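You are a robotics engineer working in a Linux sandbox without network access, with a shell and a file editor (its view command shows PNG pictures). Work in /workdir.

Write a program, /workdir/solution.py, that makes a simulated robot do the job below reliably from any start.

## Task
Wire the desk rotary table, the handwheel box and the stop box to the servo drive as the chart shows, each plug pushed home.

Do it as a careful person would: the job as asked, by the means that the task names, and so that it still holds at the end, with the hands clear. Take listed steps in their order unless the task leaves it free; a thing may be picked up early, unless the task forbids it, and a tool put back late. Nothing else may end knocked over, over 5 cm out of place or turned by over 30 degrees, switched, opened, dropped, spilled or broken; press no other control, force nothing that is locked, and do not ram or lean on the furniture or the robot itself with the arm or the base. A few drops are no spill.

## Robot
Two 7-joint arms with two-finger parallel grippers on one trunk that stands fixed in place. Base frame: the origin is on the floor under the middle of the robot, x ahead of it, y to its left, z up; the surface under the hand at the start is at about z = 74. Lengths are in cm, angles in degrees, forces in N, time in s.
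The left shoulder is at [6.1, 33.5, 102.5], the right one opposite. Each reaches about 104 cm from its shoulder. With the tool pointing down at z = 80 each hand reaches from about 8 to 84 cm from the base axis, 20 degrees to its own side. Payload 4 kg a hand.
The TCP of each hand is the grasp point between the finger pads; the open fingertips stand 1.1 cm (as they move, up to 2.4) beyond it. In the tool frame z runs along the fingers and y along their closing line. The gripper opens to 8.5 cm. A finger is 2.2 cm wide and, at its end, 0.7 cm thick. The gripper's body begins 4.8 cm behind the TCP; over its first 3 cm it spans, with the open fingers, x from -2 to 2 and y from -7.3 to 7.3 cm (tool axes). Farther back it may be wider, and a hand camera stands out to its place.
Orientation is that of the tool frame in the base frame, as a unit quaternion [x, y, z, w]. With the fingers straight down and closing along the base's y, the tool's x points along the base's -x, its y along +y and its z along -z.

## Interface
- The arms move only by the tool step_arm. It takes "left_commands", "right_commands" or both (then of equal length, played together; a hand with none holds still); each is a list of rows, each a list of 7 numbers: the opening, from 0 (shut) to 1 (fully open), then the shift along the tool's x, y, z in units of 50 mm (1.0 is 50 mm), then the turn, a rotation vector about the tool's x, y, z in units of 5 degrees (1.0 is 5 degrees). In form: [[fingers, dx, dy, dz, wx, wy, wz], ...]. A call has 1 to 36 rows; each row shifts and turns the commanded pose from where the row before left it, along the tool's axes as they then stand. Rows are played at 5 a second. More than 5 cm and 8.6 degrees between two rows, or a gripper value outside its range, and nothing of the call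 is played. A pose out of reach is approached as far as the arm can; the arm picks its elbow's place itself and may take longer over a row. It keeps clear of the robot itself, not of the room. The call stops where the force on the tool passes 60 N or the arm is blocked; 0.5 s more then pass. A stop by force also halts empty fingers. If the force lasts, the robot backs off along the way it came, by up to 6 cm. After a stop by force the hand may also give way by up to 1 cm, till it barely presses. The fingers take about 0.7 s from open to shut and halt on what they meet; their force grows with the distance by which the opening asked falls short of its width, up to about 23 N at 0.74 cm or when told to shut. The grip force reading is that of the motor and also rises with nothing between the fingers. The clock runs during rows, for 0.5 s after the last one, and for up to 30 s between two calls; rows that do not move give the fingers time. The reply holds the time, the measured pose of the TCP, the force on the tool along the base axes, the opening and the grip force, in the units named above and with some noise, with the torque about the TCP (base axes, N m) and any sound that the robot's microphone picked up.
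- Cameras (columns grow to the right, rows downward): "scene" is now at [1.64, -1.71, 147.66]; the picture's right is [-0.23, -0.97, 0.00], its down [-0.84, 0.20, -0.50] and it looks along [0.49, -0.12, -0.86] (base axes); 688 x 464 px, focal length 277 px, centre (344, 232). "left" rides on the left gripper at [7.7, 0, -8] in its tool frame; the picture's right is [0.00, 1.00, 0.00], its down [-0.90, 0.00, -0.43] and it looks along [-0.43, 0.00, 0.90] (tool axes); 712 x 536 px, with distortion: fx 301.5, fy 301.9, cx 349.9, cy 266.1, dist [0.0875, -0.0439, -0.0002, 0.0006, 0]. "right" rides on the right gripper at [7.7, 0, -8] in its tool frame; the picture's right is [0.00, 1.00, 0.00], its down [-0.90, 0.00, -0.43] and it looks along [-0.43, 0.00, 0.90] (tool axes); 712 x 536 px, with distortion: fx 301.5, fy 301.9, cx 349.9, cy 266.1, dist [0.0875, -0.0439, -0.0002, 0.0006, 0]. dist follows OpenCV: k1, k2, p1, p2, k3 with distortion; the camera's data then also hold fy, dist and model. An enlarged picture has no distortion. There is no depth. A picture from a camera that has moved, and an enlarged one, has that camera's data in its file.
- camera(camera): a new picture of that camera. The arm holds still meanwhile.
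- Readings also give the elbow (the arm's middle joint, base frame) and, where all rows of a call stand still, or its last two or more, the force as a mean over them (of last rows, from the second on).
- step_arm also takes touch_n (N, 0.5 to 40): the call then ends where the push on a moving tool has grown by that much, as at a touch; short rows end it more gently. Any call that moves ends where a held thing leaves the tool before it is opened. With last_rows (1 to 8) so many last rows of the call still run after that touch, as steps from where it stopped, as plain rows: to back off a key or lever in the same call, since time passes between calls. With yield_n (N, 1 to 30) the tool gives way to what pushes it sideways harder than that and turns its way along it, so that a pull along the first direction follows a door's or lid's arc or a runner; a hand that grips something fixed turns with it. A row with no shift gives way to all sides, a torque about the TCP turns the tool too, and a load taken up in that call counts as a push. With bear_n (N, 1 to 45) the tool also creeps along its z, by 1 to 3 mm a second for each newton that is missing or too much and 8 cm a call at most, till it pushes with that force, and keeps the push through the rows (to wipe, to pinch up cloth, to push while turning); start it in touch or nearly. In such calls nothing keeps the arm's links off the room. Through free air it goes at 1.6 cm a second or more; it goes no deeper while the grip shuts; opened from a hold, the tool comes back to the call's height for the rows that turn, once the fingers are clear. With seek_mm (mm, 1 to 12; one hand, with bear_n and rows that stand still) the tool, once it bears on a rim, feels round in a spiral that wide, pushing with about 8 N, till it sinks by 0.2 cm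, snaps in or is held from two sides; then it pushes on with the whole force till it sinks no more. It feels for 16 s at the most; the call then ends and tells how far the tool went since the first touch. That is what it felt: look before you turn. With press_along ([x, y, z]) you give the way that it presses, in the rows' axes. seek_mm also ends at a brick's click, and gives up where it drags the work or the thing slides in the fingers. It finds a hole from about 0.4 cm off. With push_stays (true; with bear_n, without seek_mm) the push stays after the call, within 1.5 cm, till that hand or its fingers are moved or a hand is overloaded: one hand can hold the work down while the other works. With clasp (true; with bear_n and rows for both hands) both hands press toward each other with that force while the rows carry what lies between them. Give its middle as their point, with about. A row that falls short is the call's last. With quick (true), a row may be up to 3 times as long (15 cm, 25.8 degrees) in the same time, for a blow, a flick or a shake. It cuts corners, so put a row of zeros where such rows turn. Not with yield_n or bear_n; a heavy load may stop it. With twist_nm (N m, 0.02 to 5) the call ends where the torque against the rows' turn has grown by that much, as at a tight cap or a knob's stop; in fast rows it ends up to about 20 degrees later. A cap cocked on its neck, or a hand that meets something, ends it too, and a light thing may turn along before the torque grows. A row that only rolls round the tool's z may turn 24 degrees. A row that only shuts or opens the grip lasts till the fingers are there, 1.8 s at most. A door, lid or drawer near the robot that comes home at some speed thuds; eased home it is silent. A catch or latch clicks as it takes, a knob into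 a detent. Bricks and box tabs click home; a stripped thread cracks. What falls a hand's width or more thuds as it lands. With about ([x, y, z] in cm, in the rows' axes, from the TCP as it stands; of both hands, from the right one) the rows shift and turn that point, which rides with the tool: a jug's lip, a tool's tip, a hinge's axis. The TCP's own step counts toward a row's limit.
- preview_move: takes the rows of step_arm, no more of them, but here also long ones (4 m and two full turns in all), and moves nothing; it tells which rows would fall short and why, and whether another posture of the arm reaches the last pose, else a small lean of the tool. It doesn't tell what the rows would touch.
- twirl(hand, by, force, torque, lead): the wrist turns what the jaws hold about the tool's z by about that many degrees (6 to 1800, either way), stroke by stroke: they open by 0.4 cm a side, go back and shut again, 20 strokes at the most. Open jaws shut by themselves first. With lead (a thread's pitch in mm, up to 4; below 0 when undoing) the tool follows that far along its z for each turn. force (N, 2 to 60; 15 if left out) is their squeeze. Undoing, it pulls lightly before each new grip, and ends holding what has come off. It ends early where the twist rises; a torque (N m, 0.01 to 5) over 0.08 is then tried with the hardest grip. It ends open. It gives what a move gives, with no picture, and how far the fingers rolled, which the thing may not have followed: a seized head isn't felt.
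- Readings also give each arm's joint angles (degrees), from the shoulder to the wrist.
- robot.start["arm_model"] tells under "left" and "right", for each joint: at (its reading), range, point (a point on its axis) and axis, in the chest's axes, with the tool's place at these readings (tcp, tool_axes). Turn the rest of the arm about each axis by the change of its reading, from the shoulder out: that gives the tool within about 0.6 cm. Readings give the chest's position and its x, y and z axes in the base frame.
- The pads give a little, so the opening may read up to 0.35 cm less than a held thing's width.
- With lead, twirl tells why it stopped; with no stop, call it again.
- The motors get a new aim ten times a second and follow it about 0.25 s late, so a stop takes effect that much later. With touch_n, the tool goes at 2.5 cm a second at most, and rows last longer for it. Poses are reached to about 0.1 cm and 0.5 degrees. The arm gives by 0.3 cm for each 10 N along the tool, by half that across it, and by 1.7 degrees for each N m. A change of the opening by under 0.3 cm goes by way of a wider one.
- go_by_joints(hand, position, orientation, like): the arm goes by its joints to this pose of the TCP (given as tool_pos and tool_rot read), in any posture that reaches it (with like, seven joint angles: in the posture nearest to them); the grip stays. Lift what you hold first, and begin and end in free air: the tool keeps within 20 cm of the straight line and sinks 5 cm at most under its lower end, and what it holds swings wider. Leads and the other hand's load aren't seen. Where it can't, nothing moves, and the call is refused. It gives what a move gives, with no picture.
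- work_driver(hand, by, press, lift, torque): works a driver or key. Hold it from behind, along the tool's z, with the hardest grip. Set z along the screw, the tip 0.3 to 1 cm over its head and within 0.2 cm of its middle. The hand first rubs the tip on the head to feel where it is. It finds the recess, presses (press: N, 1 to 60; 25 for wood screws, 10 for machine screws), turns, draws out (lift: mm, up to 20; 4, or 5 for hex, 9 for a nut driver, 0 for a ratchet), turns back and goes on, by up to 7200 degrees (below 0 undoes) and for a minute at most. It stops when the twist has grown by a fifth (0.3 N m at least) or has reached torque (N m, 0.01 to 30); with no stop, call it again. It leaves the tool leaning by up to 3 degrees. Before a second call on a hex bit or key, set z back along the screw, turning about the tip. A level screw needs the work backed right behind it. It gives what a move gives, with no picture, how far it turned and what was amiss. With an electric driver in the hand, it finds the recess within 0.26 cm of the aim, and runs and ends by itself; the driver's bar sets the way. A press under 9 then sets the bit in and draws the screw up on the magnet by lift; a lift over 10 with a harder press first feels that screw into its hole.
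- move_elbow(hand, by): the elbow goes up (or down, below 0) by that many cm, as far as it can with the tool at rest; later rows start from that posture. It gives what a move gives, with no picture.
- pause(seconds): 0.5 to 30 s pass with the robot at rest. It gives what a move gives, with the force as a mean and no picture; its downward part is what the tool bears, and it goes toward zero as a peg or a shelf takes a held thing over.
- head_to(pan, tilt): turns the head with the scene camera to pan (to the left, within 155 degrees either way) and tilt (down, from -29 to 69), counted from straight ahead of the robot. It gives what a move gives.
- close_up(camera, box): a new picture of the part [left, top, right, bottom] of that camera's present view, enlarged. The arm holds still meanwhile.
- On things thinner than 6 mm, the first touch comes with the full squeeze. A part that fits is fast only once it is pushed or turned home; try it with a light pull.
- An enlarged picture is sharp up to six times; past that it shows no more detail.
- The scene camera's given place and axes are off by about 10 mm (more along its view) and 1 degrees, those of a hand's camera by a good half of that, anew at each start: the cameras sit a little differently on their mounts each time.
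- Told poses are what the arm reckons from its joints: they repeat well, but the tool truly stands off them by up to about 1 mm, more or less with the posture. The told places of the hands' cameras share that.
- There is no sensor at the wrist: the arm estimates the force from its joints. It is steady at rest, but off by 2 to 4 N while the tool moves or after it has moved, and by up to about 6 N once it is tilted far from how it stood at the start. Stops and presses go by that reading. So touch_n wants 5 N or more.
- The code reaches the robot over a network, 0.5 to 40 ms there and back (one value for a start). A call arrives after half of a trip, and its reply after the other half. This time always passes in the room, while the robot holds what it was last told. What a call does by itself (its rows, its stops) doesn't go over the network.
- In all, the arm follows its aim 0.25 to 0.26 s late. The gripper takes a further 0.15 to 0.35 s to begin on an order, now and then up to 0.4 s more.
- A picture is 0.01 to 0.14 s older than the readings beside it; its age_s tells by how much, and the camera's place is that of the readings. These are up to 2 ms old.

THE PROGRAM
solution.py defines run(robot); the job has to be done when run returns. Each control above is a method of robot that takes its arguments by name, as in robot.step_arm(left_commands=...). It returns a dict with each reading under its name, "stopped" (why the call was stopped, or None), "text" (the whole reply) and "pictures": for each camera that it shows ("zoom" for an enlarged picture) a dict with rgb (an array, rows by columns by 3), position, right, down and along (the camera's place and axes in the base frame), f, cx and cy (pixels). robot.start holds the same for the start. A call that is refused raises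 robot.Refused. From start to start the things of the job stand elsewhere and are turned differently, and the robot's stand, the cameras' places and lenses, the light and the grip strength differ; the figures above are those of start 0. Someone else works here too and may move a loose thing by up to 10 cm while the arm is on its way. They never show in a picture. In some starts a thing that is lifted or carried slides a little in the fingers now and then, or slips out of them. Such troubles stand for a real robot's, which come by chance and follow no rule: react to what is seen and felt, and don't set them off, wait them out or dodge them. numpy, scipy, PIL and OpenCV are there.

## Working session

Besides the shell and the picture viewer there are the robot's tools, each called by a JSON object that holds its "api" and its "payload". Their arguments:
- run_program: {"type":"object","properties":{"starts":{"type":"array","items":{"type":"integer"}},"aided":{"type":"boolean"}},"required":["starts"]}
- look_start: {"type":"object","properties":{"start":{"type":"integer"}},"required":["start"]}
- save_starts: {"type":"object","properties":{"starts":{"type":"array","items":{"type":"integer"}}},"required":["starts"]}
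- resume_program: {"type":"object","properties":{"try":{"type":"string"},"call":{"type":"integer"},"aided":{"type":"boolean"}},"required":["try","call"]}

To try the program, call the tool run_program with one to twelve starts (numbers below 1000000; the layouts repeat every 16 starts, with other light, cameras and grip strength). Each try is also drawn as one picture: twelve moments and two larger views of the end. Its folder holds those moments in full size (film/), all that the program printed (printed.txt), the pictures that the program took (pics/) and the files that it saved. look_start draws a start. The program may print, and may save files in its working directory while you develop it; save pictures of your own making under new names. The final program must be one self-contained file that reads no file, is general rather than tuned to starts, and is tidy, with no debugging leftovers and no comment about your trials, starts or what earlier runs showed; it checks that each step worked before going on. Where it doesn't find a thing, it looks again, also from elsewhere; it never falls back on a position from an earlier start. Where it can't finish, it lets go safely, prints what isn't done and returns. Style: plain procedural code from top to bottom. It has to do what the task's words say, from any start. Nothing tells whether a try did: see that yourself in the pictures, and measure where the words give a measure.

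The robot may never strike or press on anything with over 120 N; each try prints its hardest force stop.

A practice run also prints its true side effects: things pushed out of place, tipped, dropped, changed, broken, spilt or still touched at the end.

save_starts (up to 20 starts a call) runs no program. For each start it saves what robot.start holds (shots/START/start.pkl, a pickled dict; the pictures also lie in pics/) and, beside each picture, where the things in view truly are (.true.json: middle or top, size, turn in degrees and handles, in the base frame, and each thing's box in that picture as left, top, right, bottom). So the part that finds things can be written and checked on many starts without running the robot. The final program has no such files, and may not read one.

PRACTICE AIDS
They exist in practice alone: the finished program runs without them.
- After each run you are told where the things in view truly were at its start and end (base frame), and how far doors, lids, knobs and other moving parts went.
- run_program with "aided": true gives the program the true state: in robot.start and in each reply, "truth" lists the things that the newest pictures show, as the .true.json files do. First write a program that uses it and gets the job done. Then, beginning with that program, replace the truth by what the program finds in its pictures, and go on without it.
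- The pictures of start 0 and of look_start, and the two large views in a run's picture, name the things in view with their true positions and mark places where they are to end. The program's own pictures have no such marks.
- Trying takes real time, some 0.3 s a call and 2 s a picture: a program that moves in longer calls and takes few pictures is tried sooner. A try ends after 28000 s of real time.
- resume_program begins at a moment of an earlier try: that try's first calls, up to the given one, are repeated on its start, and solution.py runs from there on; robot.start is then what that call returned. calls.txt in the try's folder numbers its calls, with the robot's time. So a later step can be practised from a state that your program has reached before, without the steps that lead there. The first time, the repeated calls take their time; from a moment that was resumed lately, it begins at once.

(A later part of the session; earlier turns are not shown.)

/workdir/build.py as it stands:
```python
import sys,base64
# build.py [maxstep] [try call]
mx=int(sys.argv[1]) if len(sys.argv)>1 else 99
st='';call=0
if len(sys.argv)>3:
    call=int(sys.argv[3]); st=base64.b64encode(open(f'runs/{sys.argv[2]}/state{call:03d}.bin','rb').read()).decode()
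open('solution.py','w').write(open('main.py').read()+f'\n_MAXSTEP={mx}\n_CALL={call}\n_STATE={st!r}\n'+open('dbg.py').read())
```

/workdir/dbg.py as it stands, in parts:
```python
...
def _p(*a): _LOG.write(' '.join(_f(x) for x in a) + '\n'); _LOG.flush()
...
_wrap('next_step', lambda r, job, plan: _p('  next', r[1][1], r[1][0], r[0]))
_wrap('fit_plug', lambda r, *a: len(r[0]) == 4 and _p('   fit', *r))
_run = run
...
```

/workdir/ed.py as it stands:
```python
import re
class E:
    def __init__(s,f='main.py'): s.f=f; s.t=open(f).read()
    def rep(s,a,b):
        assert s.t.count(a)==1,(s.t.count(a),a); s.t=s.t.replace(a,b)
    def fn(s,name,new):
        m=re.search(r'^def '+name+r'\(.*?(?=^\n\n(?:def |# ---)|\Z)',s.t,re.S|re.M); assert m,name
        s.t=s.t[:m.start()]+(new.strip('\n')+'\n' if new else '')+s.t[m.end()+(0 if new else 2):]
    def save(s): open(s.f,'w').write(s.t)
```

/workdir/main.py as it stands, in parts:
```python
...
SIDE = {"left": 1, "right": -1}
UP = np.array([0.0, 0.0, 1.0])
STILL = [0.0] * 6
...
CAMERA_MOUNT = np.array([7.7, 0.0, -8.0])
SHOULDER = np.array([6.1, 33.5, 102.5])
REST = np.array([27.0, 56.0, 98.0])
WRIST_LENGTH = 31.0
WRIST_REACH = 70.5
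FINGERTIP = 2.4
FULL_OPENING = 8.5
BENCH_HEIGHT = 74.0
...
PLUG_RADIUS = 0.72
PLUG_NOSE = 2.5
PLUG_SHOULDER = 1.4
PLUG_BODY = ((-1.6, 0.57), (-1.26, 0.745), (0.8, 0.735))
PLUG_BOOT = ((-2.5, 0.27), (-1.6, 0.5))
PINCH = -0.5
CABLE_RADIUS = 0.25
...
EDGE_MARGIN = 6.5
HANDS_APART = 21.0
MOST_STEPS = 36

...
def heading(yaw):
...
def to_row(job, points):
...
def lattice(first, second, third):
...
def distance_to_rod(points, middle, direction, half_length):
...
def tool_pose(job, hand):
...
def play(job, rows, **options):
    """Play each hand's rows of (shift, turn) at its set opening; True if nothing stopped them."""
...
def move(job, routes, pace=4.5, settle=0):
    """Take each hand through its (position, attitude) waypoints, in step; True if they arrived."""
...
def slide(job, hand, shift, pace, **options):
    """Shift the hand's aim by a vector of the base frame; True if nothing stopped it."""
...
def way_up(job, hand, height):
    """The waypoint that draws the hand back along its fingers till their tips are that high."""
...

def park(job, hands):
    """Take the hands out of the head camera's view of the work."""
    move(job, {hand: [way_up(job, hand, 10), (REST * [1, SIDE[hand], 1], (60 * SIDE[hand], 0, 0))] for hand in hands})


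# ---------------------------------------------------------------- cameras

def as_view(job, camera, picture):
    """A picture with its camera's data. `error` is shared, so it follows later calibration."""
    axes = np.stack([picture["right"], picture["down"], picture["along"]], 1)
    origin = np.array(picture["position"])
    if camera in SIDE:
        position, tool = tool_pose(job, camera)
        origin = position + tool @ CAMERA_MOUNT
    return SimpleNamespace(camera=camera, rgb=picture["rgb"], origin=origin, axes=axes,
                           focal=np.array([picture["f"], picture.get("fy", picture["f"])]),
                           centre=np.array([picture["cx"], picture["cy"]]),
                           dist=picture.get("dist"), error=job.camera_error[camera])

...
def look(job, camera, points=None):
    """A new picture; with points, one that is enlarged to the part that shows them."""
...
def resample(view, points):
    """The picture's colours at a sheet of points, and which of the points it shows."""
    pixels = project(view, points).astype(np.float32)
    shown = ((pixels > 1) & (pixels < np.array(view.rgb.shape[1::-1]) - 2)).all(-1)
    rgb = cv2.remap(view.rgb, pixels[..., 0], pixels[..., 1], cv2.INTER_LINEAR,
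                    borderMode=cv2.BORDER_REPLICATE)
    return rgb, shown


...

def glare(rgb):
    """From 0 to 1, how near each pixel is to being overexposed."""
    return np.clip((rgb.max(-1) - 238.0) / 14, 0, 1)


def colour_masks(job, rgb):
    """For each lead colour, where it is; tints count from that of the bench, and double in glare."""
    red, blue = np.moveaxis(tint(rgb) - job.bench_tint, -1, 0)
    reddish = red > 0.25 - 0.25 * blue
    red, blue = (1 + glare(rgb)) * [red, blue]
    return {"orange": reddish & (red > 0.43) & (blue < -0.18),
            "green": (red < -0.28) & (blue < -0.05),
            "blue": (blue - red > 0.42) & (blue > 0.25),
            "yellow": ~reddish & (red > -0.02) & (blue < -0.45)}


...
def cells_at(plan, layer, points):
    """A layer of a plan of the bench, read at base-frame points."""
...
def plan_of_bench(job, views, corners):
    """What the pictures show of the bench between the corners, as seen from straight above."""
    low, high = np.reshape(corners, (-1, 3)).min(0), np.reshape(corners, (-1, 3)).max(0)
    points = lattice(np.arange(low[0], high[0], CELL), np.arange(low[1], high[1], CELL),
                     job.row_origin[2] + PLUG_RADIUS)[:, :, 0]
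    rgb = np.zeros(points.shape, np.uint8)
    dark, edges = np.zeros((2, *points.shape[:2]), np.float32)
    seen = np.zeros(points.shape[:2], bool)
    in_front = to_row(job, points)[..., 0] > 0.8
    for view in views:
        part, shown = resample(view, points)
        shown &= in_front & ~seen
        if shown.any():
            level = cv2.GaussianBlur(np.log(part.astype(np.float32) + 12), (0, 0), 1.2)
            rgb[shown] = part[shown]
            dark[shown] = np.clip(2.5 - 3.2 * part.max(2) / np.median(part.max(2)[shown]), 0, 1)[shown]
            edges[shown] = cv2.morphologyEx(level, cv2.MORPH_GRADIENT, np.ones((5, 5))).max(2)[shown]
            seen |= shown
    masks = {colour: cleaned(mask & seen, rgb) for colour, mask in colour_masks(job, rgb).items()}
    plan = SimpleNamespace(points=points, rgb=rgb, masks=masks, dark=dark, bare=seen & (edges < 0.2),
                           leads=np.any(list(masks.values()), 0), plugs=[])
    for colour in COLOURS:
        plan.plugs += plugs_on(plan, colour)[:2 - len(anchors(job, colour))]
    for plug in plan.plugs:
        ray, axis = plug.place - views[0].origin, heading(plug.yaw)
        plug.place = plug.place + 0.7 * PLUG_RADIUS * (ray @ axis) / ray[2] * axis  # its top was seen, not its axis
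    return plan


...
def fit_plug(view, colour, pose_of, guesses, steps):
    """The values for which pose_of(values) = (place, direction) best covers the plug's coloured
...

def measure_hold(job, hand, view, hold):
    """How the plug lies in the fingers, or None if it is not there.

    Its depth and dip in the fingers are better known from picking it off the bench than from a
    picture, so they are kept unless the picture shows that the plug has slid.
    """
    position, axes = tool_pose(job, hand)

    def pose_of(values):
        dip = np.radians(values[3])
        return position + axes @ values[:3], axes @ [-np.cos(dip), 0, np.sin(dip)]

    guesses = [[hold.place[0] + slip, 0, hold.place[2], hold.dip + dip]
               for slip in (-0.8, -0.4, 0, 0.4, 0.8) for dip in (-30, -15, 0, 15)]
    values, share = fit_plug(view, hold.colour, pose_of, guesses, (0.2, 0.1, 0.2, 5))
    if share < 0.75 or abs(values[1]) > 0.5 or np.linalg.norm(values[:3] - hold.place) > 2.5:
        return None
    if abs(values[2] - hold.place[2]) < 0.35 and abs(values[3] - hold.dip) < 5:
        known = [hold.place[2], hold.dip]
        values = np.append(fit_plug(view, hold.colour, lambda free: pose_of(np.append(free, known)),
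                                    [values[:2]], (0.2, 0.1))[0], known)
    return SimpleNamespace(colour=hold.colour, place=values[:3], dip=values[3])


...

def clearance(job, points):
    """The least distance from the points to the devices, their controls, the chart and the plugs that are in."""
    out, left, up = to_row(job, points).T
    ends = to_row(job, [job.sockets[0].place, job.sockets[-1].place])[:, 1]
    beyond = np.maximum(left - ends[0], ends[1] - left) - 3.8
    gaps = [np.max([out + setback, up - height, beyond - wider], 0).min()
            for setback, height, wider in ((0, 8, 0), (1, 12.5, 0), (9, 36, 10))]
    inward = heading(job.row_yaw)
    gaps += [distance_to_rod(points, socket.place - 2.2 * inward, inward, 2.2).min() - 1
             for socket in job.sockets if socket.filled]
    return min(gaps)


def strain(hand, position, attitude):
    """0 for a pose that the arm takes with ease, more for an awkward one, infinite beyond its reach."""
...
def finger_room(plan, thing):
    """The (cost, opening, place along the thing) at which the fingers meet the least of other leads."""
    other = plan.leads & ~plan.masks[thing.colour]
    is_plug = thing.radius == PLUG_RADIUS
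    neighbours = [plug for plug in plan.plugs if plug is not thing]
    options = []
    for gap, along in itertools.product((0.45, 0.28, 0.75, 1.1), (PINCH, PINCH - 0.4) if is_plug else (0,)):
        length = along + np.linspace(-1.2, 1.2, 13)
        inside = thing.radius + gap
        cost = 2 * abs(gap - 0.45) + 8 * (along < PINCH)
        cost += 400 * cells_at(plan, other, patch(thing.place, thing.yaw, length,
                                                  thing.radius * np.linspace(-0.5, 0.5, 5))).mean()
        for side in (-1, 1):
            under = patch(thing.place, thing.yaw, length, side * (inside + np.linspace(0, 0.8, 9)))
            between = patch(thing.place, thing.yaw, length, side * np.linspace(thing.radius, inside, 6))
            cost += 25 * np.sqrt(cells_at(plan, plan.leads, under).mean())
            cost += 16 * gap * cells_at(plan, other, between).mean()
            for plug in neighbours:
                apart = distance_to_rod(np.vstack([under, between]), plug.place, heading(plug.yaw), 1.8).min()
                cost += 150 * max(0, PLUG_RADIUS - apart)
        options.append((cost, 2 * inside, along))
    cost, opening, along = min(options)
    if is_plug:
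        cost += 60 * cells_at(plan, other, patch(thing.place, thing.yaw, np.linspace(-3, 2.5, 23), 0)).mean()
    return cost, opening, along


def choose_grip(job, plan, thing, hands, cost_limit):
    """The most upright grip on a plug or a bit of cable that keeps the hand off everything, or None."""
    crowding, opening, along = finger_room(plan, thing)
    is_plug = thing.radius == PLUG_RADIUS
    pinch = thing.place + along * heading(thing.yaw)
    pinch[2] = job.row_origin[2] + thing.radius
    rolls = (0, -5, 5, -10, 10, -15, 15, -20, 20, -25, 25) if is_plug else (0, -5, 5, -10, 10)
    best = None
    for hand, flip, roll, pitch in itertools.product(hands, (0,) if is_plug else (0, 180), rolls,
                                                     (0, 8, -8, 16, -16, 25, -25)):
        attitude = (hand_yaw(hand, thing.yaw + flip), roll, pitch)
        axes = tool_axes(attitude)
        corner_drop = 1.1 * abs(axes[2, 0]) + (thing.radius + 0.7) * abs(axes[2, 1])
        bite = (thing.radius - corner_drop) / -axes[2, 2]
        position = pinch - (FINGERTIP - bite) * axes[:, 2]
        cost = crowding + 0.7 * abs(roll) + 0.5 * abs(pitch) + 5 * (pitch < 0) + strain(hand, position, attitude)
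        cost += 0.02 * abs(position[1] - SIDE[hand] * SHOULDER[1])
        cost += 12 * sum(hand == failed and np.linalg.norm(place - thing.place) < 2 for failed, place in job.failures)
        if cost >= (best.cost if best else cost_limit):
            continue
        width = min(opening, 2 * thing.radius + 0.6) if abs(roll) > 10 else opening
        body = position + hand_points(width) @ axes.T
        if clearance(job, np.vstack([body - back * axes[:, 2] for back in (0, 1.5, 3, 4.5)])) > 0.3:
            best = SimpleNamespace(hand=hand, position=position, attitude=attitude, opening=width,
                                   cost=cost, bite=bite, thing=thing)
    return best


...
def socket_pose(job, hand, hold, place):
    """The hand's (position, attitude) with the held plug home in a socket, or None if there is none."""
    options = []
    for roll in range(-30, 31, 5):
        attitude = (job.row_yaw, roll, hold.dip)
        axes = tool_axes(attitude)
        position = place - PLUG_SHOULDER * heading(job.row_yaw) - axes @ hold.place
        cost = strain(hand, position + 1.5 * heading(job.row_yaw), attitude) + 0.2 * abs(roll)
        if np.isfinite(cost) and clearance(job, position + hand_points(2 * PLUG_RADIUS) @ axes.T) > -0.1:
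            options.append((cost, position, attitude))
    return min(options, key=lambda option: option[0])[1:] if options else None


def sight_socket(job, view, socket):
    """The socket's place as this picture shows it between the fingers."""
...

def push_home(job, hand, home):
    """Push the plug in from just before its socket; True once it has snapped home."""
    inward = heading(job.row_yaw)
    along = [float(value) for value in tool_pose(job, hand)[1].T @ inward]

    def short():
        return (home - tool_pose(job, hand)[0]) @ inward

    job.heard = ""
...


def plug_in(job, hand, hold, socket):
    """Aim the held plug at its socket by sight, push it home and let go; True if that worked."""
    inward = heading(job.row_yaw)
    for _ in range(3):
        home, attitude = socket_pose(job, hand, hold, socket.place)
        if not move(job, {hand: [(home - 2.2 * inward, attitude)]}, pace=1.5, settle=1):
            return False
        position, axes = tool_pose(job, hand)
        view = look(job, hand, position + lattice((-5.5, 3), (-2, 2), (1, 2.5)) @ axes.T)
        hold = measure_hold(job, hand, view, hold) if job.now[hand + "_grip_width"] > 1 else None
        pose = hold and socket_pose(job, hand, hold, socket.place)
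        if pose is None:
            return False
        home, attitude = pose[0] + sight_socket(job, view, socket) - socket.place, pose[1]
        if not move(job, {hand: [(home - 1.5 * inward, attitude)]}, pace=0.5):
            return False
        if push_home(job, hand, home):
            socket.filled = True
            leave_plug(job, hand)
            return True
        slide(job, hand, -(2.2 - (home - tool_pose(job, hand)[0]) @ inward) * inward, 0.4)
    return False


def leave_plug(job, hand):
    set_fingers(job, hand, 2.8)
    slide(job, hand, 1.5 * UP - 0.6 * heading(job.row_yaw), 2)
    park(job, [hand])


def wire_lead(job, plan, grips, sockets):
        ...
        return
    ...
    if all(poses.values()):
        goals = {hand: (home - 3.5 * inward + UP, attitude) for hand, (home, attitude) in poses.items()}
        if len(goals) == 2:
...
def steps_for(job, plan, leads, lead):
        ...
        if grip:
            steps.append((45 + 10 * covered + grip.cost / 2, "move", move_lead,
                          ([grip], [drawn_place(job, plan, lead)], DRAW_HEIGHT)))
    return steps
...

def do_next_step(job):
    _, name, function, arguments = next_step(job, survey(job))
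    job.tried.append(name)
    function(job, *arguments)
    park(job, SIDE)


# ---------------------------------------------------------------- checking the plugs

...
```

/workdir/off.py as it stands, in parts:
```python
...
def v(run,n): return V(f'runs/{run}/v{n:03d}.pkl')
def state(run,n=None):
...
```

```bash
cd /workdir && cp main.py main_v3.py && python3 - <<'EOF'
from ed import E
e=E()
e.rep("REST = np.array([27.0, 56.0, 98.0])","REST = np.array([30.0, 60.0, 90.0])\nREST_JOINTS = [-60, 20, -15, 115, 5, 45, 160]")
e.fn('park','''
def park(job, hands):
    """Take the hands out of the head camera's view of the work."""
    move(job, {hand: [way_up(job, hand, 10), (REST * [1, SIDE[hand], 1], (70 * SIDE[hand], 0, 0))] for hand in hands})


def unwind_arms(job):
    """Undo a shoulder that has tipped over backward, since that arm cannot reach across the bench."""
    for hand in SIDE:
        if job.now[hand + "_joint angles"][1] < 0:
            slide(job, hand, 15 * UP, 4.5)
            try:
                job.now = job.robot.go_by_joints(hand=hand, position=list(job.now[hand + "_tool_pos"]),
                                                 orientation=list(job.now[hand + "_tool_rot"]), like=REST_JOINTS)
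            except job.robot.Refused:
                print(f"The {hand} arm keeps its posture.")
            park(job, [hand])
''')
e.rep("    park(job, SIDE)\n\n\n# ---","    park(job, SIDE)\n\n\n# ---")
e.rep("def do_next_step(job):\n","def do_next_step(job):\n    unwind_arms(job)\n")
e.fn('glare','''
def glare(rgb):
    """From 0 to 1, how near each pixel is to the level at which this picture is overexposed."""
    level = rgb.max(-1).astype(np.float32)
    return np.clip((level / max(np.percentile(level, 99.8), 190) - 0.91) / 0.05, 0, 1)
''')
e.rep("(blue < -0.45)}","(blue < -0.4)}")
e.rep("PINCH = -0.5","PINCH = -0.55")
e.rep("0.7 * PLUG_RADIUS * (ray @ axis)","0.6 * PLUG_RADIUS * (ray @ axis)")
e.fn('clearance','''
def clearance(job, points):
    """The least distance from the points to the devices, their controls, the chart and the plugs that are in."""
    out, left, up = to_row(job, points).T
    along = to_row(job, [socket.place for socket in job.sockets if not socket.on_drive])[:, 1]
    past_row = np.maximum(left - along.max(), along.min() - left) - 3.8
    past_boxes = np.abs(left[:, None] - along).min(1) - 3.8
    gaps = [np.max([out + setback, up - height, aside], 0).min()
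            for setback, height, aside in ((0, 8, past_row), (1, 12.5, past_boxes), (9, 36, past_row - 10))]
    inward = heading(job.row_yaw)
    gaps += [distance_to_rod(points, socket.place - 2.2 * inward, inward, 2.2).min() - 1
             for socket in job.sockets if socket.filled]
    return min(gaps)
''')
e.rep("for roll in range(-30, 31, 5):","for roll in range(-40, 41, 5):")
e.rep("            cost += 16 * gap * cells_at(plan, other, between).mean()\n","            cost += 30 * np.sqrt(cells_at(plan, other, np.vstack([under, between])).mean())\n")
e.rep("        if cost >= (best.cost if best else cost_limit):","        bite += 0.55 * abs(axes[2, 0])\n        if bite < 0 or cost >= (best.cost if best else cost_limit):")
e.rep('grip.cost / 2, "move", move_lead,\n                          ([grip]','grip.cost / 2, "draw", move_lead,\n                          ([grip]')
e.fn('measure_hold','''
def measure_hold(job, hand, view, hold):
    """How the plug lies in the fingers, or None if it is not there.

    One picture tells little about its depth in the fingers, so that is kept, and so is its dip
    unless it has clearly changed.
    """
    position, axes = tool_pose(job, hand)

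    def pose_of(values):
        dip = np.radians(values[2] if len(values) > 2 else hold.dip)
        return position + axes @ [*values[:2], hold.place[2]], axes @ [-np.cos(dip), 0, np.sin(dip)]

    guesses = [[hold.place[0] + slip, 0, hold.dip + dip]
               for slip in (-0.8, -0.4, 0, 0.4, 0.8) for dip in (-30, -15, 0, 15)]
    values, share = fit_plug(view, hold.colour, pose_of, guesses, (0.2, 0.1, 5))
    if share < 0.7 or abs(values[1]) > 0.5 or abs(values[0] - hold.place[0]) > 2.5:
        return None
    if abs(values[2] - hold.dip) < 8:
        values = np.append(fit_plug(view, hold.colour, pose_of, [values[:2]], (0.2, 0.1))[0], hold.dip)
    return SimpleNamespace(colour=hold.colour, place=np.append(values[:2], hold.place[2]), dip=values[2])
''')
e.fn('push_home','''
def short_of(job, hand, home):
    return (home - tool_pose(job, hand)[0]) @ heading(job.row_yaw)


def has_snapped(job):
    return "snap" in job.heard and "pop" not in job.heard.split("snap")[-1]


def push_home(job, hand, home):
    """Feel for the hole if the pin rests on its rim, then push; True once the plug has snapped home."""
    inward = heading(job.row_yaw)
    along = [float(value) for value in tool_pose(job, hand)[1].T @ inward]
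    for reach in (4, 7):
        if short_of(job, hand, home) > PIN_LENGTH - 0.35 and not has_snapped(job):
            play(job, {hand: [STILL] * 3}, bear_n=12, seek_mm=reach, press_along=along)
    for force in (18, 26):
        short = short_of(job, hand, home)
        if short < PIN_LENGTH - 0.25 and not has_snapped(job):
            if slide(job, hand, (max(short, 0) + ARM_GIVE * force) * inward, 0.25, touch_n=force):
                slide(job, hand, -0.9 * ARM_GIVE * force * inward, 0.5)
    return has_snapped(job)
''')
e.rep("PLUG_NOSE = 2.5\nPLUG_SHOULDER = 1.4\n","PLUG_SHOULDER = 1.4\nPIN_LENGTH = 1.1\n")
e.rep("FINGERTIP = 2.4\n","ARM_GIVE = 0.09\nFINGERTIP = 2.4\n")
e.fn('plug_in','''
def plug_in(job, hand, hold, socket):
    """Aim the held plug at its socket by sight, push it home and let go; True if that worked."""
    inward = heading(job.row_yaw)
    home, attitude = socket_pose(job, hand, hold, socket.place)
    for _ in range(4):
        if not move(job, {hand: [(home - AIM_DISTANCE * inward, attitude)]}, pace=1.5, settle=1):
            return False
        position, axes = tool_pose(job, hand)
        view = look(job, hand, position + lattice((-9, 3), (-2, 2), (1, 2.5)) @ axes.T)
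        hold = measure_hold(job, hand, view, hold) if job.now[hand + "_grip_width"] > 1 else None
        pose = hold and socket_pose(job, hand, hold, socket.place)
        if pose is None:
            return False
        home, attitude = pose[0] + sight_socket(job, view, socket) - socket.place, pose[1]
        if not move(job, {hand: [(home - (PIN_LENGTH + 0.7) * inward, attitude)]}, pace=1):
            return False
        job.heard = ""
        slide(job, hand, (short_of(job, hand, home) + 0.3) * inward, 0.15, touch_n=8)
        early = short_of(job, hand, home) - PIN_LENGTH
        if early > 0.15:
            # The plug lies farther along the camera's line of sight than was thought.
            hold.place += early * (hold.place - CAMERA_MOUNT) / (CAMERA_MOUNT - hold.place)[0]
        elif push_home(job, hand, home):
            socket.filled = True
            leave_plug(job, hand)
            return True
        slide(job, hand, (short_of(job, hand, home) - 2.2) * inward, 0.4)
    return False
''')
e.rep("HANDS_APART = 21.0","HANDS_APART = 21.0\nAIM_DISTANCE = 4.4")
e.rep("home - 3.5 * inward + UP","home - AIM_DISTANCE * inward + UP")
e.save()
d=E('dbg.py')
d.rep("len(r[0]) == 4","len(r[0]) == 3")
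d.rep("            return r\n        return f","            if n == 'go_by_joints': _p('    . HEARD unwind')\n            return r\n        return f")
d.save()
EOF
python3 t7.py | cut -c1-40 | paste -sd'|'; python3 - <<'EOF'
import sys; sys.argv=['x','010_start0','010_start5','010_start10','010_start11']
from t6 import *
R={}
for job,u,c,t in D:
    job.now=u.now; h=measure_hold(job,u.camera,u,SimpleNamespace(colour=c,place=np.array([-0.3,0,t[2]]),dip=0))
    R.setdefault(c,[]).append([*(h.place-t)[:2],h.dip] if h else [np.nan]*3)
for c in R: print(c,np.array(R[c]).T)
job=state('010_start10',316)
print([(p.place,p.score) for p in plan_of_bench(job,[v('010_start10',316)],np.array([42.8,-24,74.7])+lattice((-9,9),(-9,9),0)).plugs])
EOF
python3 build.py 18
```

```text
1  20 ('blue', 'move') 0.9|2 o/g 20 ('blue', 'move') 0.9|3 o/g o/b b/g 22 ('yellow', 'move') 0.9|4  20 ('yellow', 'move') 0.8|5  21 ('yellow', 'move') 0.9|6 b/g 24 ('yellow', 'move') 0.9|7 b/o 20 ('green', 'move') 0.9|10 o/g 20 ('yellow', 'move') 0.7|11 o/b g/o b/o 24 ('yellow', 'move') 1.0|13 o/g 20 ('blue', 'move') 0.9|14  20 ('blue', 'move') 0.9|15  20 ('blue', 'move') 0.9
green [[  0.13  -0.02  -0.     0.17   0.25   0.04   0.08   0.09   0.21]
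 [  0.05  -0.07  -0.01   0.03   0.03   0.15  -0.01  -0.05  -0.02]
 [  0.     0.     0.     0.   -10.96   0.     8.81   0.     0.  ]]
orange [[ 0.07  0.07 -0.09  0.07  0.03  0.11  0.08  0.15]
 [ 0.06 -0.1   0.05  0.05  0.04  0.01  0.01 -0.01]
 [ 0.    0.    0.    0.    0.    0.    0.    0.  ]]
blue [[-0.05  0.14  0.09  0.11  0.13 -0.05  0.2   0.17]
 [-0.12 -0.03  0.08  0.07  0.05  0.07 -0.01  0.  ]
 [ 0.    0.    0.    0.    0.    0.    0.    0.  ]]
yellow [[  0.05  -0.53  -0.48   0.08  -0.65  -0.72   0.07  -0.74  -0.74   0.22   0.03]
 [ -0.06   0.05   0.02   0.06   0.13   0.15   0.     0.06   0.08  -0.09   0.01]
 [  0.   -26.31 -28.45   0.   -25.91 -29.21   0.   -27.95 -27.12   0.   -10.49]]
[(array([ 42.84, -23.94,  74.74]), np.float32(1.4067866))]
```

{"api": "run_program", "payload": {"starts": [1,3,5,7,8,9,12,13], "aided": true}}

```text
start 1: the program ran to its end; ended at 364 s after 247 calls; force stops 0; side effects: none; picture: runs/012_start1/film.png
truly, at the start (base frame, cm): orange lead middle [60.0, 14.1, 74.3]; orange plug middle [61.8, 36.2, 74.7], turned -5.0 degrees; orange plug middle [58.6, -8.1, 74.7], turned -5.0 degrees; green lead middle [53.0, 14.3, 74.3]; green plug middle [53.5, 36.5, 74.7], turned -2.0 degrees; green plug middle [53.7, -7.9, 74.7], turned 4.0 degrees; blue lead middle [49.3, -11.0, 74.3]; blue plug middle [46.3, 11.0, 74.7], turned 8.0 degrees; blue plug middle [52.6, -32.9, 74.7], turned 8.0 degrees; yellow lead middle [50.2, 1.7, 74.3]; yellow plug middle [48.4, 23.8, 74.7], turned 3.0 degrees; yellow plug middle [52.5, -20.5, 74.7], turned 5.0 degrees; wiring chart middle [83.5, -0.6, 91.4], turned -90.0 degrees
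truly, at the end (base frame, cm): orange lead middle [52.1, 18.4, 76.6]; orange plug middle [62.7, 30.1, 78.2], turned -165.0 degrees; orange plug middle [62.7, 7.0, 78.2], turned -87.0 degrees; green lead middle [51.0, 18.4, 76.1]; green plug middle [62.7, 23.9, 78.2], turned 85.0 degrees; green plug middle [62.7, 13.0, 78.2], turned 91.0 degrees; blue lead middle [51.0, -10.1, 76.0]; blue plug middle [62.7, -5.0, 78.2], turned 100.0 degrees; blue plug middle [62.7, -15.5, 78.2], turned 62.0 degrees; yellow lead middle [52.8, -12.3, 76.8]; yellow plug middle [62.7, 1.0, 78.2], turned -75.0 degrees; yellow plug middle [62.7, -25.7, 78.2], turned -46.0 degrees; magnet rotor middle [46.5, 65.0, 76.1], turned -90.0 degrees; cracked disc middle [44.5, -69.0, 74.8], turned -90.0 degrees; new disc middle [54.5, -61.0, 76.2], turned -90.0 degrees; disc carrier middle [54.5, -61.0, 75.1], turned -90.0 degrees
All plugs are home.

start 3: the program ran to its end; ended at 361 s after 255 calls; force stops 0; side effects: none; picture: runs/012_start3/film.png
truly, at the start (base frame, cm): orange lead middle [44.7, -1.4, 74.6]; orange plug middle [47.5, 20.6, 74.7], turned 4.0 degrees; orange plug middle [41.5, -23.4, 74.7], turned -6.0 degrees; green lead middle [47.4, 6.4, 74.3]; green plug middle [50.5, 28.3, 74.7], turned -6.0 degrees; green plug middle [45.4, -15.5, 74.7], turned -4.0 degrees; blue lead middle [44.2, 5.6, 74.4]; blue plug middle [38.3, 27.0, 74.7], turned 15.0 degrees; blue plug middle [50.1, -15.7, 74.7], turned 14.0 degrees; yellow lead middle [29.9, -5.8, 74.3]; yellow plug middle [30.5, 16.4, 74.7], turned -2.0 degrees; yellow plug middle [29.5, -28.0, 74.7], turned -2.0 degrees; wiring chart middle [76.1, -4.1, 91.4], turned -88.0 degrees
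truly, at the end (base frame, cm): orange lead middle [42.1, 18.5, 76.5]; orange plug middle [52.7, 30.1, 78.2], turned -155.0 degrees; orange plug middle [52.7, 7.0, 78.2], turned 84.0 degrees; green lead middle [41.0, 18.3, 76.0]; green plug middle [52.7, 23.9, 78.2], turned -128.0 degrees; green plug middle [52.7, 13.0, 78.2], turned 0.0 degrees; blue lead middle [41.1, -10.1, 76.0]; blue plug middle [52.7, -5.0, 78.2], turned -101.0 degrees; blue plug middle [52.7, -15.5, 78.2], turned 55.0 degrees; yellow lead middle [42.8, -12.3, 76.7]; yellow plug middle [52.7, 1.0, 78.2], turned 97.0 degrees; yellow plug middle [52.7, -25.7, 78.2], turned 40.0 degrees; magnet rotor middle [36.5, 65.0, 76.1], turned -90.0 degrees; cracked disc middle [34.5, -69.0, 74.8], turned -90.0 degrees; new disc middle [44.5, -61.0, 76.2], turned -90.0 degrees; disc carrier middle [44.5, -61.0, 75.1], turned -90.0 degrees
All plugs are home.

start 5: the program ran to its end; ended at 552 s after 368 calls; force stops 0; side effects: none; picture: runs/012_start5/film.png
truly, at the start (base frame, cm): orange lead middle [60.9, 5.1, 74.3]; orange plug middle [60.6, 27.3, 74.7], turned 1.0 degrees; orange plug middle [61.4, -17.1, 74.7], turned 1.0 degrees; green lead middle [52.9, 6.9, 74.3]; green plug middle [49.9, 28.7, 74.7], turned 10.0 degrees; green plug middle [57.0, -14.9, 74.7], turned 11.0 degrees; blue lead middle [46.7, -16.2, 74.3]; blue plug middle [46.5, 6.0, 74.7], turned 1.0 degrees; blue plug middle [47.2, -38.4, 74.7], turned 1.0 degrees; yellow lead middle [50.4, -2.7, 74.3]; yellow plug middle [48.0, 19.2, 74.7], turned 0.0 degrees; yellow plug middle [55.4, -24.2, 74.7], turned 11.0 degrees
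truly, at the end (base frame, cm): orange lead middle [52.4, 8.7, 75.8]; orange plug middle [62.7, 20.1, 78.2], turned -132.0 degrees; orange plug middle [62.7, -3.0, 78.2], turned -89.0 degrees; green lead middle [51.0, 8.4, 76.1]; green plug middle [62.7, 13.9, 78.2], turned 132.0 degrees; green plug middle [62.7, 3.0, 78.2], turned 95.0 degrees; blue lead middle [51.0, -20.6, 76.1]; blue plug middle [62.7, -15.0, 78.3], turned 79.0 degrees; blue plug middle [62.7, -25.5, 78.2], turned -27.0 degrees; yellow lead middle [52.8, -22.5, 76.4]; yellow plug middle [62.7, -9.0, 78.1], turned 114.0 degrees; yellow plug middle [62.7, -35.7, 78.1], turned 4.0 degrees; magnet rotor middle [46.5, 55.0, 76.1], turned -90.0 degrees; cracked disc middle [44.5, -79.0, 74.8], turned -90.0 degrees; new disc middle [54.5, -71.0, 76.2], turned -90.0 degrees; disc carrier middle [54.5, -71.0, 75.1], turned -90.0 degrees
All plugs are home.

start 7: the program ran to its end; ended at 254 s after 197 calls; force stops 0; side effects: none; picture: runs/012_start7/film.png
truly, at the start (base frame, cm): orange lead middle [44.6, 20.8, 74.3]; orange plug middle [46.7, 42.9, 74.7], turned -5.0 degrees; orange plug middle [42.8, -1.3, 74.7], turned -5.0 degrees; green lead middle [38.6, 21.4, 74.3]; green plug middle [41.7, 43.4, 74.7], turned -8.0 degrees; green plug middle [35.8, -0.6, 74.7], turned -8.0 degrees; blue lead middle [44.9, 4.2, 74.3]; blue plug middle [43.1, 26.3, 74.8], turned 94.0 degrees; blue plug middle [45.4, -18.0, 74.7], turned 1.0 degrees; yellow lead middle [30.4, -2.0, 74.3]; yellow plug middle [25.1, 19.6, 74.7], turned 14.0 degrees; yellow plug middle [36.0, -23.4, 74.7], turned 14.0 degrees; motor cover middle [49.0, 66.5, 75.0], turned -70.0 degrees;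 wiring chart middle [73.3, 9.4, 91.4], turned -95.0 degrees
truly, at the end (base frame, cm): orange lead middle [39.5, 34.9, 74.3]; orange plug middle [40.0, 56.9, 74.8], turned -13.0 degrees; orange plug middle [42.9, 13.0, 74.8], turned -167.0 degrees; green lead middle [31.4, 40.8, 74.7]; green plug middle [34.6, 62.8, 74.7], turned 167.0 degrees; green plug middle [29.0, 18.7, 74.8], turned -2.0 degrees; blue lead middle [39.9, -21.1, 74.3]; blue plug middle [39.9, 1.1, 74.8], turned 1.0 degrees; blue plug middle [40.0, -43.3, 74.7], turned 0.0 degrees; yellow lead middle [33.2, -16.2, 74.3]; yellow plug middle [28.4, 5.4, 74.8], turned -166.0 degrees; yellow plug middle [36.1, -38.1, 74.7], turned -1.0 degrees; cracked disc middle [29.5, -64.0, 74.8], turned -90.0 degrees; new disc middle [39.5, -56.0, 76.2], turned -90.0 degrees; magnet rotor middle [31.5, 70.0, 76.1], turned -90.0 degrees; disc carrier middle [39.5, -56.0, 75.1], turned -90.0 degrees
cut

start 8: the program ran to its end; ended at 392 s after 264 calls; force stops 1, the hardest at 60 N; side effects: none; picture: runs/012_start8/film.png
truly, at the start (base frame, cm): orange lead middle [51.8, -4.3, 74.3]; orange plug middle [51.8, 17.9, 74.7], turned 0.0 degrees; orange plug middle [52.1, -26.5, 74.7], turned 0.0 degrees; green lead middle [40.6, 3.4, 74.6]; green plug middle [46.4, 24.4, 74.7], turned -12.0 degrees; green plug middle [40.0, -18.1, 74.7], turned 16.0 degrees; blue lead middle [44.0, -7.1, 74.3]; blue plug middle [42.1, 14.6, 74.7], turned 104.0 degrees; blue plug middle [42.0, -29.2, 74.7], turned -9.0 degrees; yellow lead middle [37.4, -11.8, 74.3]; yellow plug middle [40.2, 10.3, 74.7], turned -44.0 degrees; yellow plug middle [34.8, -33.8, 74.7], turned -8.0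 degrees; wiring chart middle [78.0, -1.1, 91.4], turned -94.0 degrees
truly, at the end (base frame, cm): orange lead middle [47.1, 8.4, 76.5]; orange plug middle [57.7, 20.1, 78.2], turned 156.0 degrees; orange plug middle [57.7, -3.0, 78.2], turned -59.0 degrees; green lead middle [46.1, 8.1, 76.0]; green plug middle [57.7, 13.9, 78.2], turned -110.0 degrees; green plug middle [57.7, 3.0, 78.2], turned 24.0 degrees; blue lead middle [46.0, -20.1, 76.2]; blue plug middle [57.7, -15.0, 78.2], turned 95.0 degrees; blue plug middle [57.7, -25.5, 78.2], turned -92.0 degrees; yellow lead middle [48.1, -22.2, 76.1]; yellow plug middle [57.7, -8.9, 78.2], turned -60.0 degrees; yellow plug middle [57.7, -35.7, 78.2], turned 106.0 degrees; magnet rotor middle [41.5, 55.0, 76.1], turned -90.0 degrees; cracked disc middle [39.5, -79.0, 74.8], turned -90.0 degrees; new disc middle [49.5, -71.0, 76.2], turned -90.0 degrees; disc carrier middle [49.5, -71.0, 75.1], turned -90.0 degrees
All plugs are home.

start 9: the program ran to its end; ended at 336 s after 234 calls; force stops 0; side effects: none; picture: runs/012_start9/film.png
truly, at the start (base frame, cm): orange lead middle [49.0, 4.6, 74.3]; orange plug middle [48.0, 26.7, 74.7], turned -1.0 degrees; orange plug middle [50.1, -17.5, 74.7], turned -1.0 degrees; green lead middle [45.6, -4.1, 74.5]; green plug middle [50.6, 17.5, 74.7], turned -9.0 degrees; green plug middle [40.5, -25.7, 74.7], turned 165.0 degrees; blue lead middle [34.6, 3.0, 74.3]; blue plug middle [32.9, 25.1, 74.7], turned 4.0 degrees; blue plug middle [36.6, -19.1, 74.7], turned 5.0 degrees; yellow lead middle [40.2, -16.0, 74.3]; yellow plug middle [36.4, 5.8, 74.7], turned 4.0 degrees; yellow plug middle [45.6, -37.5, 74.7], turned 13.0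 degrees; wiring chart middle [76.9, 8.9, 91.4], turned -92.0 degrees
truly, at the end (base frame, cm): orange lead middle [42.4, 13.1, 75.9]; orange plug middle [52.7, 25.1, 78.2], turned -97.0 degrees; orange plug middle [52.7, 2.0, 78.2], turned -90.0 degrees; green lead middle [41.1, 13.5, 76.0]; green plug middle [52.7, 18.9, 78.2], turned -90.0 degrees; green plug middle [52.7, 8.0, 78.2], turned -90.0 degrees; blue lead middle [41.0, -15.1, 76.2]; blue plug middle [52.7, -10.0, 78.2], turned -115.0 degrees; blue plug middle [52.7, -20.5, 78.2], turned -148.0 degrees; yellow lead middle [43.0, -17.3, 76.1]; yellow plug middle [52.7, -4.0, 78.2], turned -118.0 degrees; yellow plug middle [52.7, -30.7, 78.2], turned -112.0 degrees; magnet rotor middle [36.5, 60.0, 76.1], turned -90.0 degrees; new disc middle [44.5, -66.0, 76.2], turned -90.0 degrees; cracked disc middle [34.5, -74.0, 74.8], turned -90.0 degrees; disc carrier middle [44.5, -66.0, 75.1], turned -90.0 degrees
All plugs are home.

start 12: the program ran to its end; ended at 335 s after 234 calls; force stops 0; side effects: none; picture: runs/012_start12/film.png
truly, at the start (base frame, cm): orange lead middle [49.7, -6.5, 74.3]; orange plug middle [50.0, 15.7, 74.7], turned -1.0 degrees; orange plug middle [49.7, -28.7, 74.7], turned -1.0 degrees; green lead middle [45.7, 3.4, 74.3]; green plug middle [46.2, 25.6, 74.7], turned -1.0 degrees; green plug middle [45.6, -18.8, 74.7], turned -1.0 degrees; blue lead middle [39.4, -23.2, 74.3]; blue plug middle [38.5, -1.0, 74.7], turned 2.0 degrees; blue plug middle [40.6, -45.3, 74.7], turned 2.0 degrees; yellow lead middle [31.7, -4.0, 74.3]; yellow plug middle [33.4, 18.1, 74.7], turned -5.0 degrees; yellow plug middle [30.2, -26.2, 74.7],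 turned -5.0 degrees; wiring chart middle [79.7, -14.7, 91.4], turned -93.0 degrees
truly, at the end (base frame, cm): orange lead middle [42.4, 3.1, 75.8]; orange plug middle [52.7, 15.1, 78.2], turned -95.0 degrees; orange plug middle [52.7, -8.0, 78.2], turned -86.0 degrees; green lead middle [41.0, 3.3, 76.2]; green plug middle [52.7, 8.9, 78.2], turned 52.0 degrees; green plug middle [52.7, -2.0, 78.2], turned 36.0 degrees; blue lead middle [41.0, -25.2, 76.1]; blue plug middle [52.7, -20.0, 78.2], turned 96.0 degrees; blue plug middle [52.7, -30.5, 78.2], turned -4.0 degrees; yellow lead middle [43.0, -27.4, 76.0]; yellow plug middle [52.7, -14.0, 78.2], turned -112.0 degrees; yellow plug middle [52.7, -40.7, 78.2], turned -10.0 degrees; magnet rotor middle [36.5, 50.0, 76.1], turned -90.0 degrees; motor stator middle [47.5, 71.0, 77.6], turned -90.0 degrees; new disc middle [44.5, -76.0, 76.2], turned -90.0 degrees; disc carrier middle [44.5, -76.0, 75.1], turned -90.0 degrees
All plugs are home.

start 13: the program ran to its end; ended at 367 s after 255 calls; force stops 0; side effects: none; picture: runs/012_start13/film.png
truly, at the start (base frame, cm): orange lead middle [40.7, -12.1, 74.6]; orange plug middle [43.1, 9.9, 74.7], turned -4.0 degrees; orange plug middle [40.6, -34.3, 74.7], turned -176.0 degrees; green lead middle [38.3, -6.5, 74.4]; green plug middle [36.9, 14.8, 74.7], turned -13.0 degrees; green plug middle [46.1, -27.0, 74.7], turned -161.0 degrees; blue lead middle [29.6, -20.8, 74.3]; blue plug middle [30.0, 1.4, 74.7], turned -1.0 degrees; blue plug middle [29.5, -43.0, 74.7], turned -1.0 degrees; yellow lead middle [25.4, -20.1, 74.3]; yellow plug middle [26.9, 2.0, 74.7], turned -4.0 degrees; yellow plug middle [24.2, -42.3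, 74.7], turned -4.0 degrees; wiring chart middle [70.4, -18.0, 91.4], turned -94.0 degrees
truly, at the end (base frame, cm): orange lead middle [37.1, 3.5, 76.5]; orange plug middle [47.7, 15.1, 78.2], turned -116.0 degrees; orange plug middle [47.7, -8.0, 78.2], turned -63.0 degrees; green lead middle [36.1, 3.4, 76.0]; green plug middle [47.7, 8.9, 78.2], turned 178.0 degrees; green plug middle [47.7, -2.0, 78.2], turned 42.0 degrees; blue lead middle [36.1, -25.1, 76.0]; blue plug middle [47.7, -20.0, 78.2], turned -174.0 degrees; blue plug middle [47.7, -30.5, 78.2], turned 14.0 degrees; yellow lead middle [37.8, -27.3, 76.7]; yellow plug middle [47.7, -14.0, 78.2], turned -92.0 degrees; yellow plug middle [47.7, -40.7, 78.2], turned 63.0 degrees; magnet rotor middle [31.5, 50.0, 76.1], turned -90.0 degrees; motor stator middle [42.5, 71.0, 77.6], turned -90.0 degrees; new disc middle [39.5, -76.0, 76.2], turned -90.0 degrees; disc carrier middle [39.5, -76.0, 75.1], turned -90.0 degrees
All plugs are home.
```

```bash
cd /workdir; cp main.py main_v4.py; python3 sm.py 012_start7 | head -11; python3 sm.py 012_start5 012_start8; python3 sm.py 012_start{1,3,9,12,13} | grep -E '==|FAIL|NOPICK|<|FREE|gap|push-'; grep -h -B4 -A3 -E 'passed|60 N|blocked' runs/012_start8/log.txt | cut -c1-200; grep -c seek_mm runs/012_start*/log.txt | paste -sd' '
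```

```text
== 012_start7

1@27 MOVE-g20 R(36,-0,-94) c1 L(42,43,82) c0 lay(31,18) lay(39,61)
2@48 MOVE-y22 L(25,20,102)r5p0 c4 NOPICK
3@52 MOVE-b43 L(43,26,96)r-10p0 c31 NOPICK
4@56 DRAW-y45 R(36,-23,-72) c0 lay(36,-38)
5@69 DRAW-b52 R(45,-18,-86)r20p0 c14 lay(40,-43)
6@82 MOVE-b53 L(42,1,98) c17 NOPICK
7@86 DRAW-o64 L(47,38,84)r-25p0 c18 lay(39,59)
8@99 WIRE-b1 L(40,9,86) c0 NOPICK
9@103 WIRE-b38 L(40,9,86) c12 NOPICK
== 012_start5

1@27 MOVE-g21 R(57,-15,-72) c1 L(50,29,96) c0 lay(39,3) lay(39,47)
2@48 MOVE-y21 R(56,-24,-74) c1 L(48,19,90) c0 lay(44,-54) lay(39,-11)
3@69 MOVE-b20 L(46,6,90) c1 R(47,-38,-86) c0 lay(46,-15) lay(50,-58)
4@90 WIRE-g1 R(39,3,-88) c1 L(39,47,90) c0 push+ push+
5@124 WIRE-b41 L(46,-15,94) c1 R(50,-58,-78) c0 FAIL push+ lay(53,8)
6@156 WIRE-y41 L(39,-11,96) c1 R(44,-54,-80) c0 push+ push+
7@190 DRAW-o45 L(60,27,90) c1 lay(53,41)
8@203 WIRE-o12 R(60,-3,-82)r15p0 c12 L(53,40,90) c1 push+ push+
9@237 FREE-b150 L~(46,1,64) c1 lay(50,5)
10@250 FREE-b175 L(52,9,66) c0 lay(54,9)
11@263 FREE-b200 L(54,9,68) c0 lay(55,9)
12@276 FREE-b225 L(55,8,72) c1 lay(51,10)
13@289 FREE-b250 L(51,10,76) c0 lay(53,9)
14@302 FREE-b275 L(53,9,80) c0 lay(55,9)
15@315 FREE-b300 L(55,9,74) c1 lay(50,9)
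16@328 FREE-b325 L(50,9,78) c0 lay(53,9)
17@341 WIRE-b326 L(53,8,78) c1 push+ gap-0.07 gap-0.05 gap-0.09 gap-0.06 gap0.03 gap-0.12 gap-0.05 gap0.03
== 012_start8

1@27 MOVE-o21 R(52,-26,-90) c1 L(52,18,90) c0 lay(50,-3) lay(50,40)
2@48 DRAW-b45 R(42,-29,-96) c0 lay(42,-58)
3@61 MOVE-y20 L(40,10,80) c0 R(35,-34,-96) c0 lay(47,-11) lay(47,-54)
4@82 MOVE-b23 L(40,-14,94) c5 R(42,-58,-90) c0 NOPICK
5@99 MOVE-g44 R(40,-27,-92) c25 L(46,16,82) c23 lay(37,3) lay(46,46)
6@120 WIRE-g1 R(37,3,-98) c1 L(45,46,76) c0 push+ push+
7@154 WIRE-o1 L(50,41,90) c1 R(50,-3,-76) c1 push+ push+
8@188 WIRE-b13 R(42,-58,-90) c12 L(41,-14,92) c1 push+ push+
9@222 WIRE-y1 L(47,-11,90) c1 R(47,-55,-90) c0 push+ push+ gap-0.10 gap-0.08 gap-0.08 gap-0.10 gap-0.13 gap-0.09 gap-0.10 gap-0.14
== 012_start1
8@205 WIRE-o9 R(58,7,-84)r10p0 c8 L(53,50,90) c0 push+ push+ gap-0.10 gap-0.10 gap-0.12 gap-0.09 gap-0.10 gap-0.08 gap-0.07 gap-0.10
== 012_start3
8@213 WIRE-o1 R(30,7,-92) c1 L(38,50,76) c0 push+ push+ gap-0.06 gap-0.08 gap-0.07 gap-0.11 gap-0.09 gap-0.09 gap-0.06 gap-0.09
== 012_start9
7@192 WIRE-y1 L(37,-6,98) c1 R(45,-49,-74) c0 push+ push+ gap-0.11 gap-0.10 gap-0.09 gap-0.11 gap-0.10 gap-0.09 gap-0.12 gap-0.18
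== 012_start12
7@192 WIRE-y1 L(44,-12,86) c1 R(46,-54,-86) c0 push+ push+ gap-0.06 gap-0.10 gapNone gapNone gapNone gapNone gapNone gapNone
== 012_start13
8@213 WIRE-y1 L(25,-14,90) c1 R(27,-58,-84) c0 push+ push+ gap-0.12 gap-0.08 gap-0.08 gap-0.09 gap-0.10 gap-0.07 gap-0.07 gap-0.12
   local 93 [{colour=blue place=[41.95 -58.35 74.73] yaw=-90 score=1.47}] [[[42.00 -58.40 74.80] 90]]
    . 94 136.30 r [41.96 -57.75 80.82] F [-0.20 -1.10 0.30] w 2.39   
   local 95 [{colour=blue place=[41.95 -58.39 74.73] yaw=-90 score=1.46}] [[[42.00 -58.40 74.80] 90]]
    . 96 138.10 r [42.00 -57.82 77.98] F [-0.50 -0.80 0.90] w 2.39   
    . 97 139.40 r [42.07 -57.85 77.48] F [-0.30 0.10 -0.50] w 2.39 {'touch_n': 7} row 4 (left hand): the force on the tool passed its limit at 60 N (th 
  picked None
    . 98 140.50 l [40.93 -14.55 76.41] F [-1.80 0.90 2.30] w 2.39   
    . 99 145.80 l [30.16 59.93 89.81] F [-2.70 -1.00 0.30] w 2.39   
runs/012_start1/log.txt:0 runs/012_start12/log.txt:0 runs/012_start13/log.txt:0 runs/012_start3/log.txt:0 runs/012_start5/log.txt:0 runs/012_start7/log.txt:0 runs/012_start8/log.txt:1 runs/012_start9/log.txt:0
```

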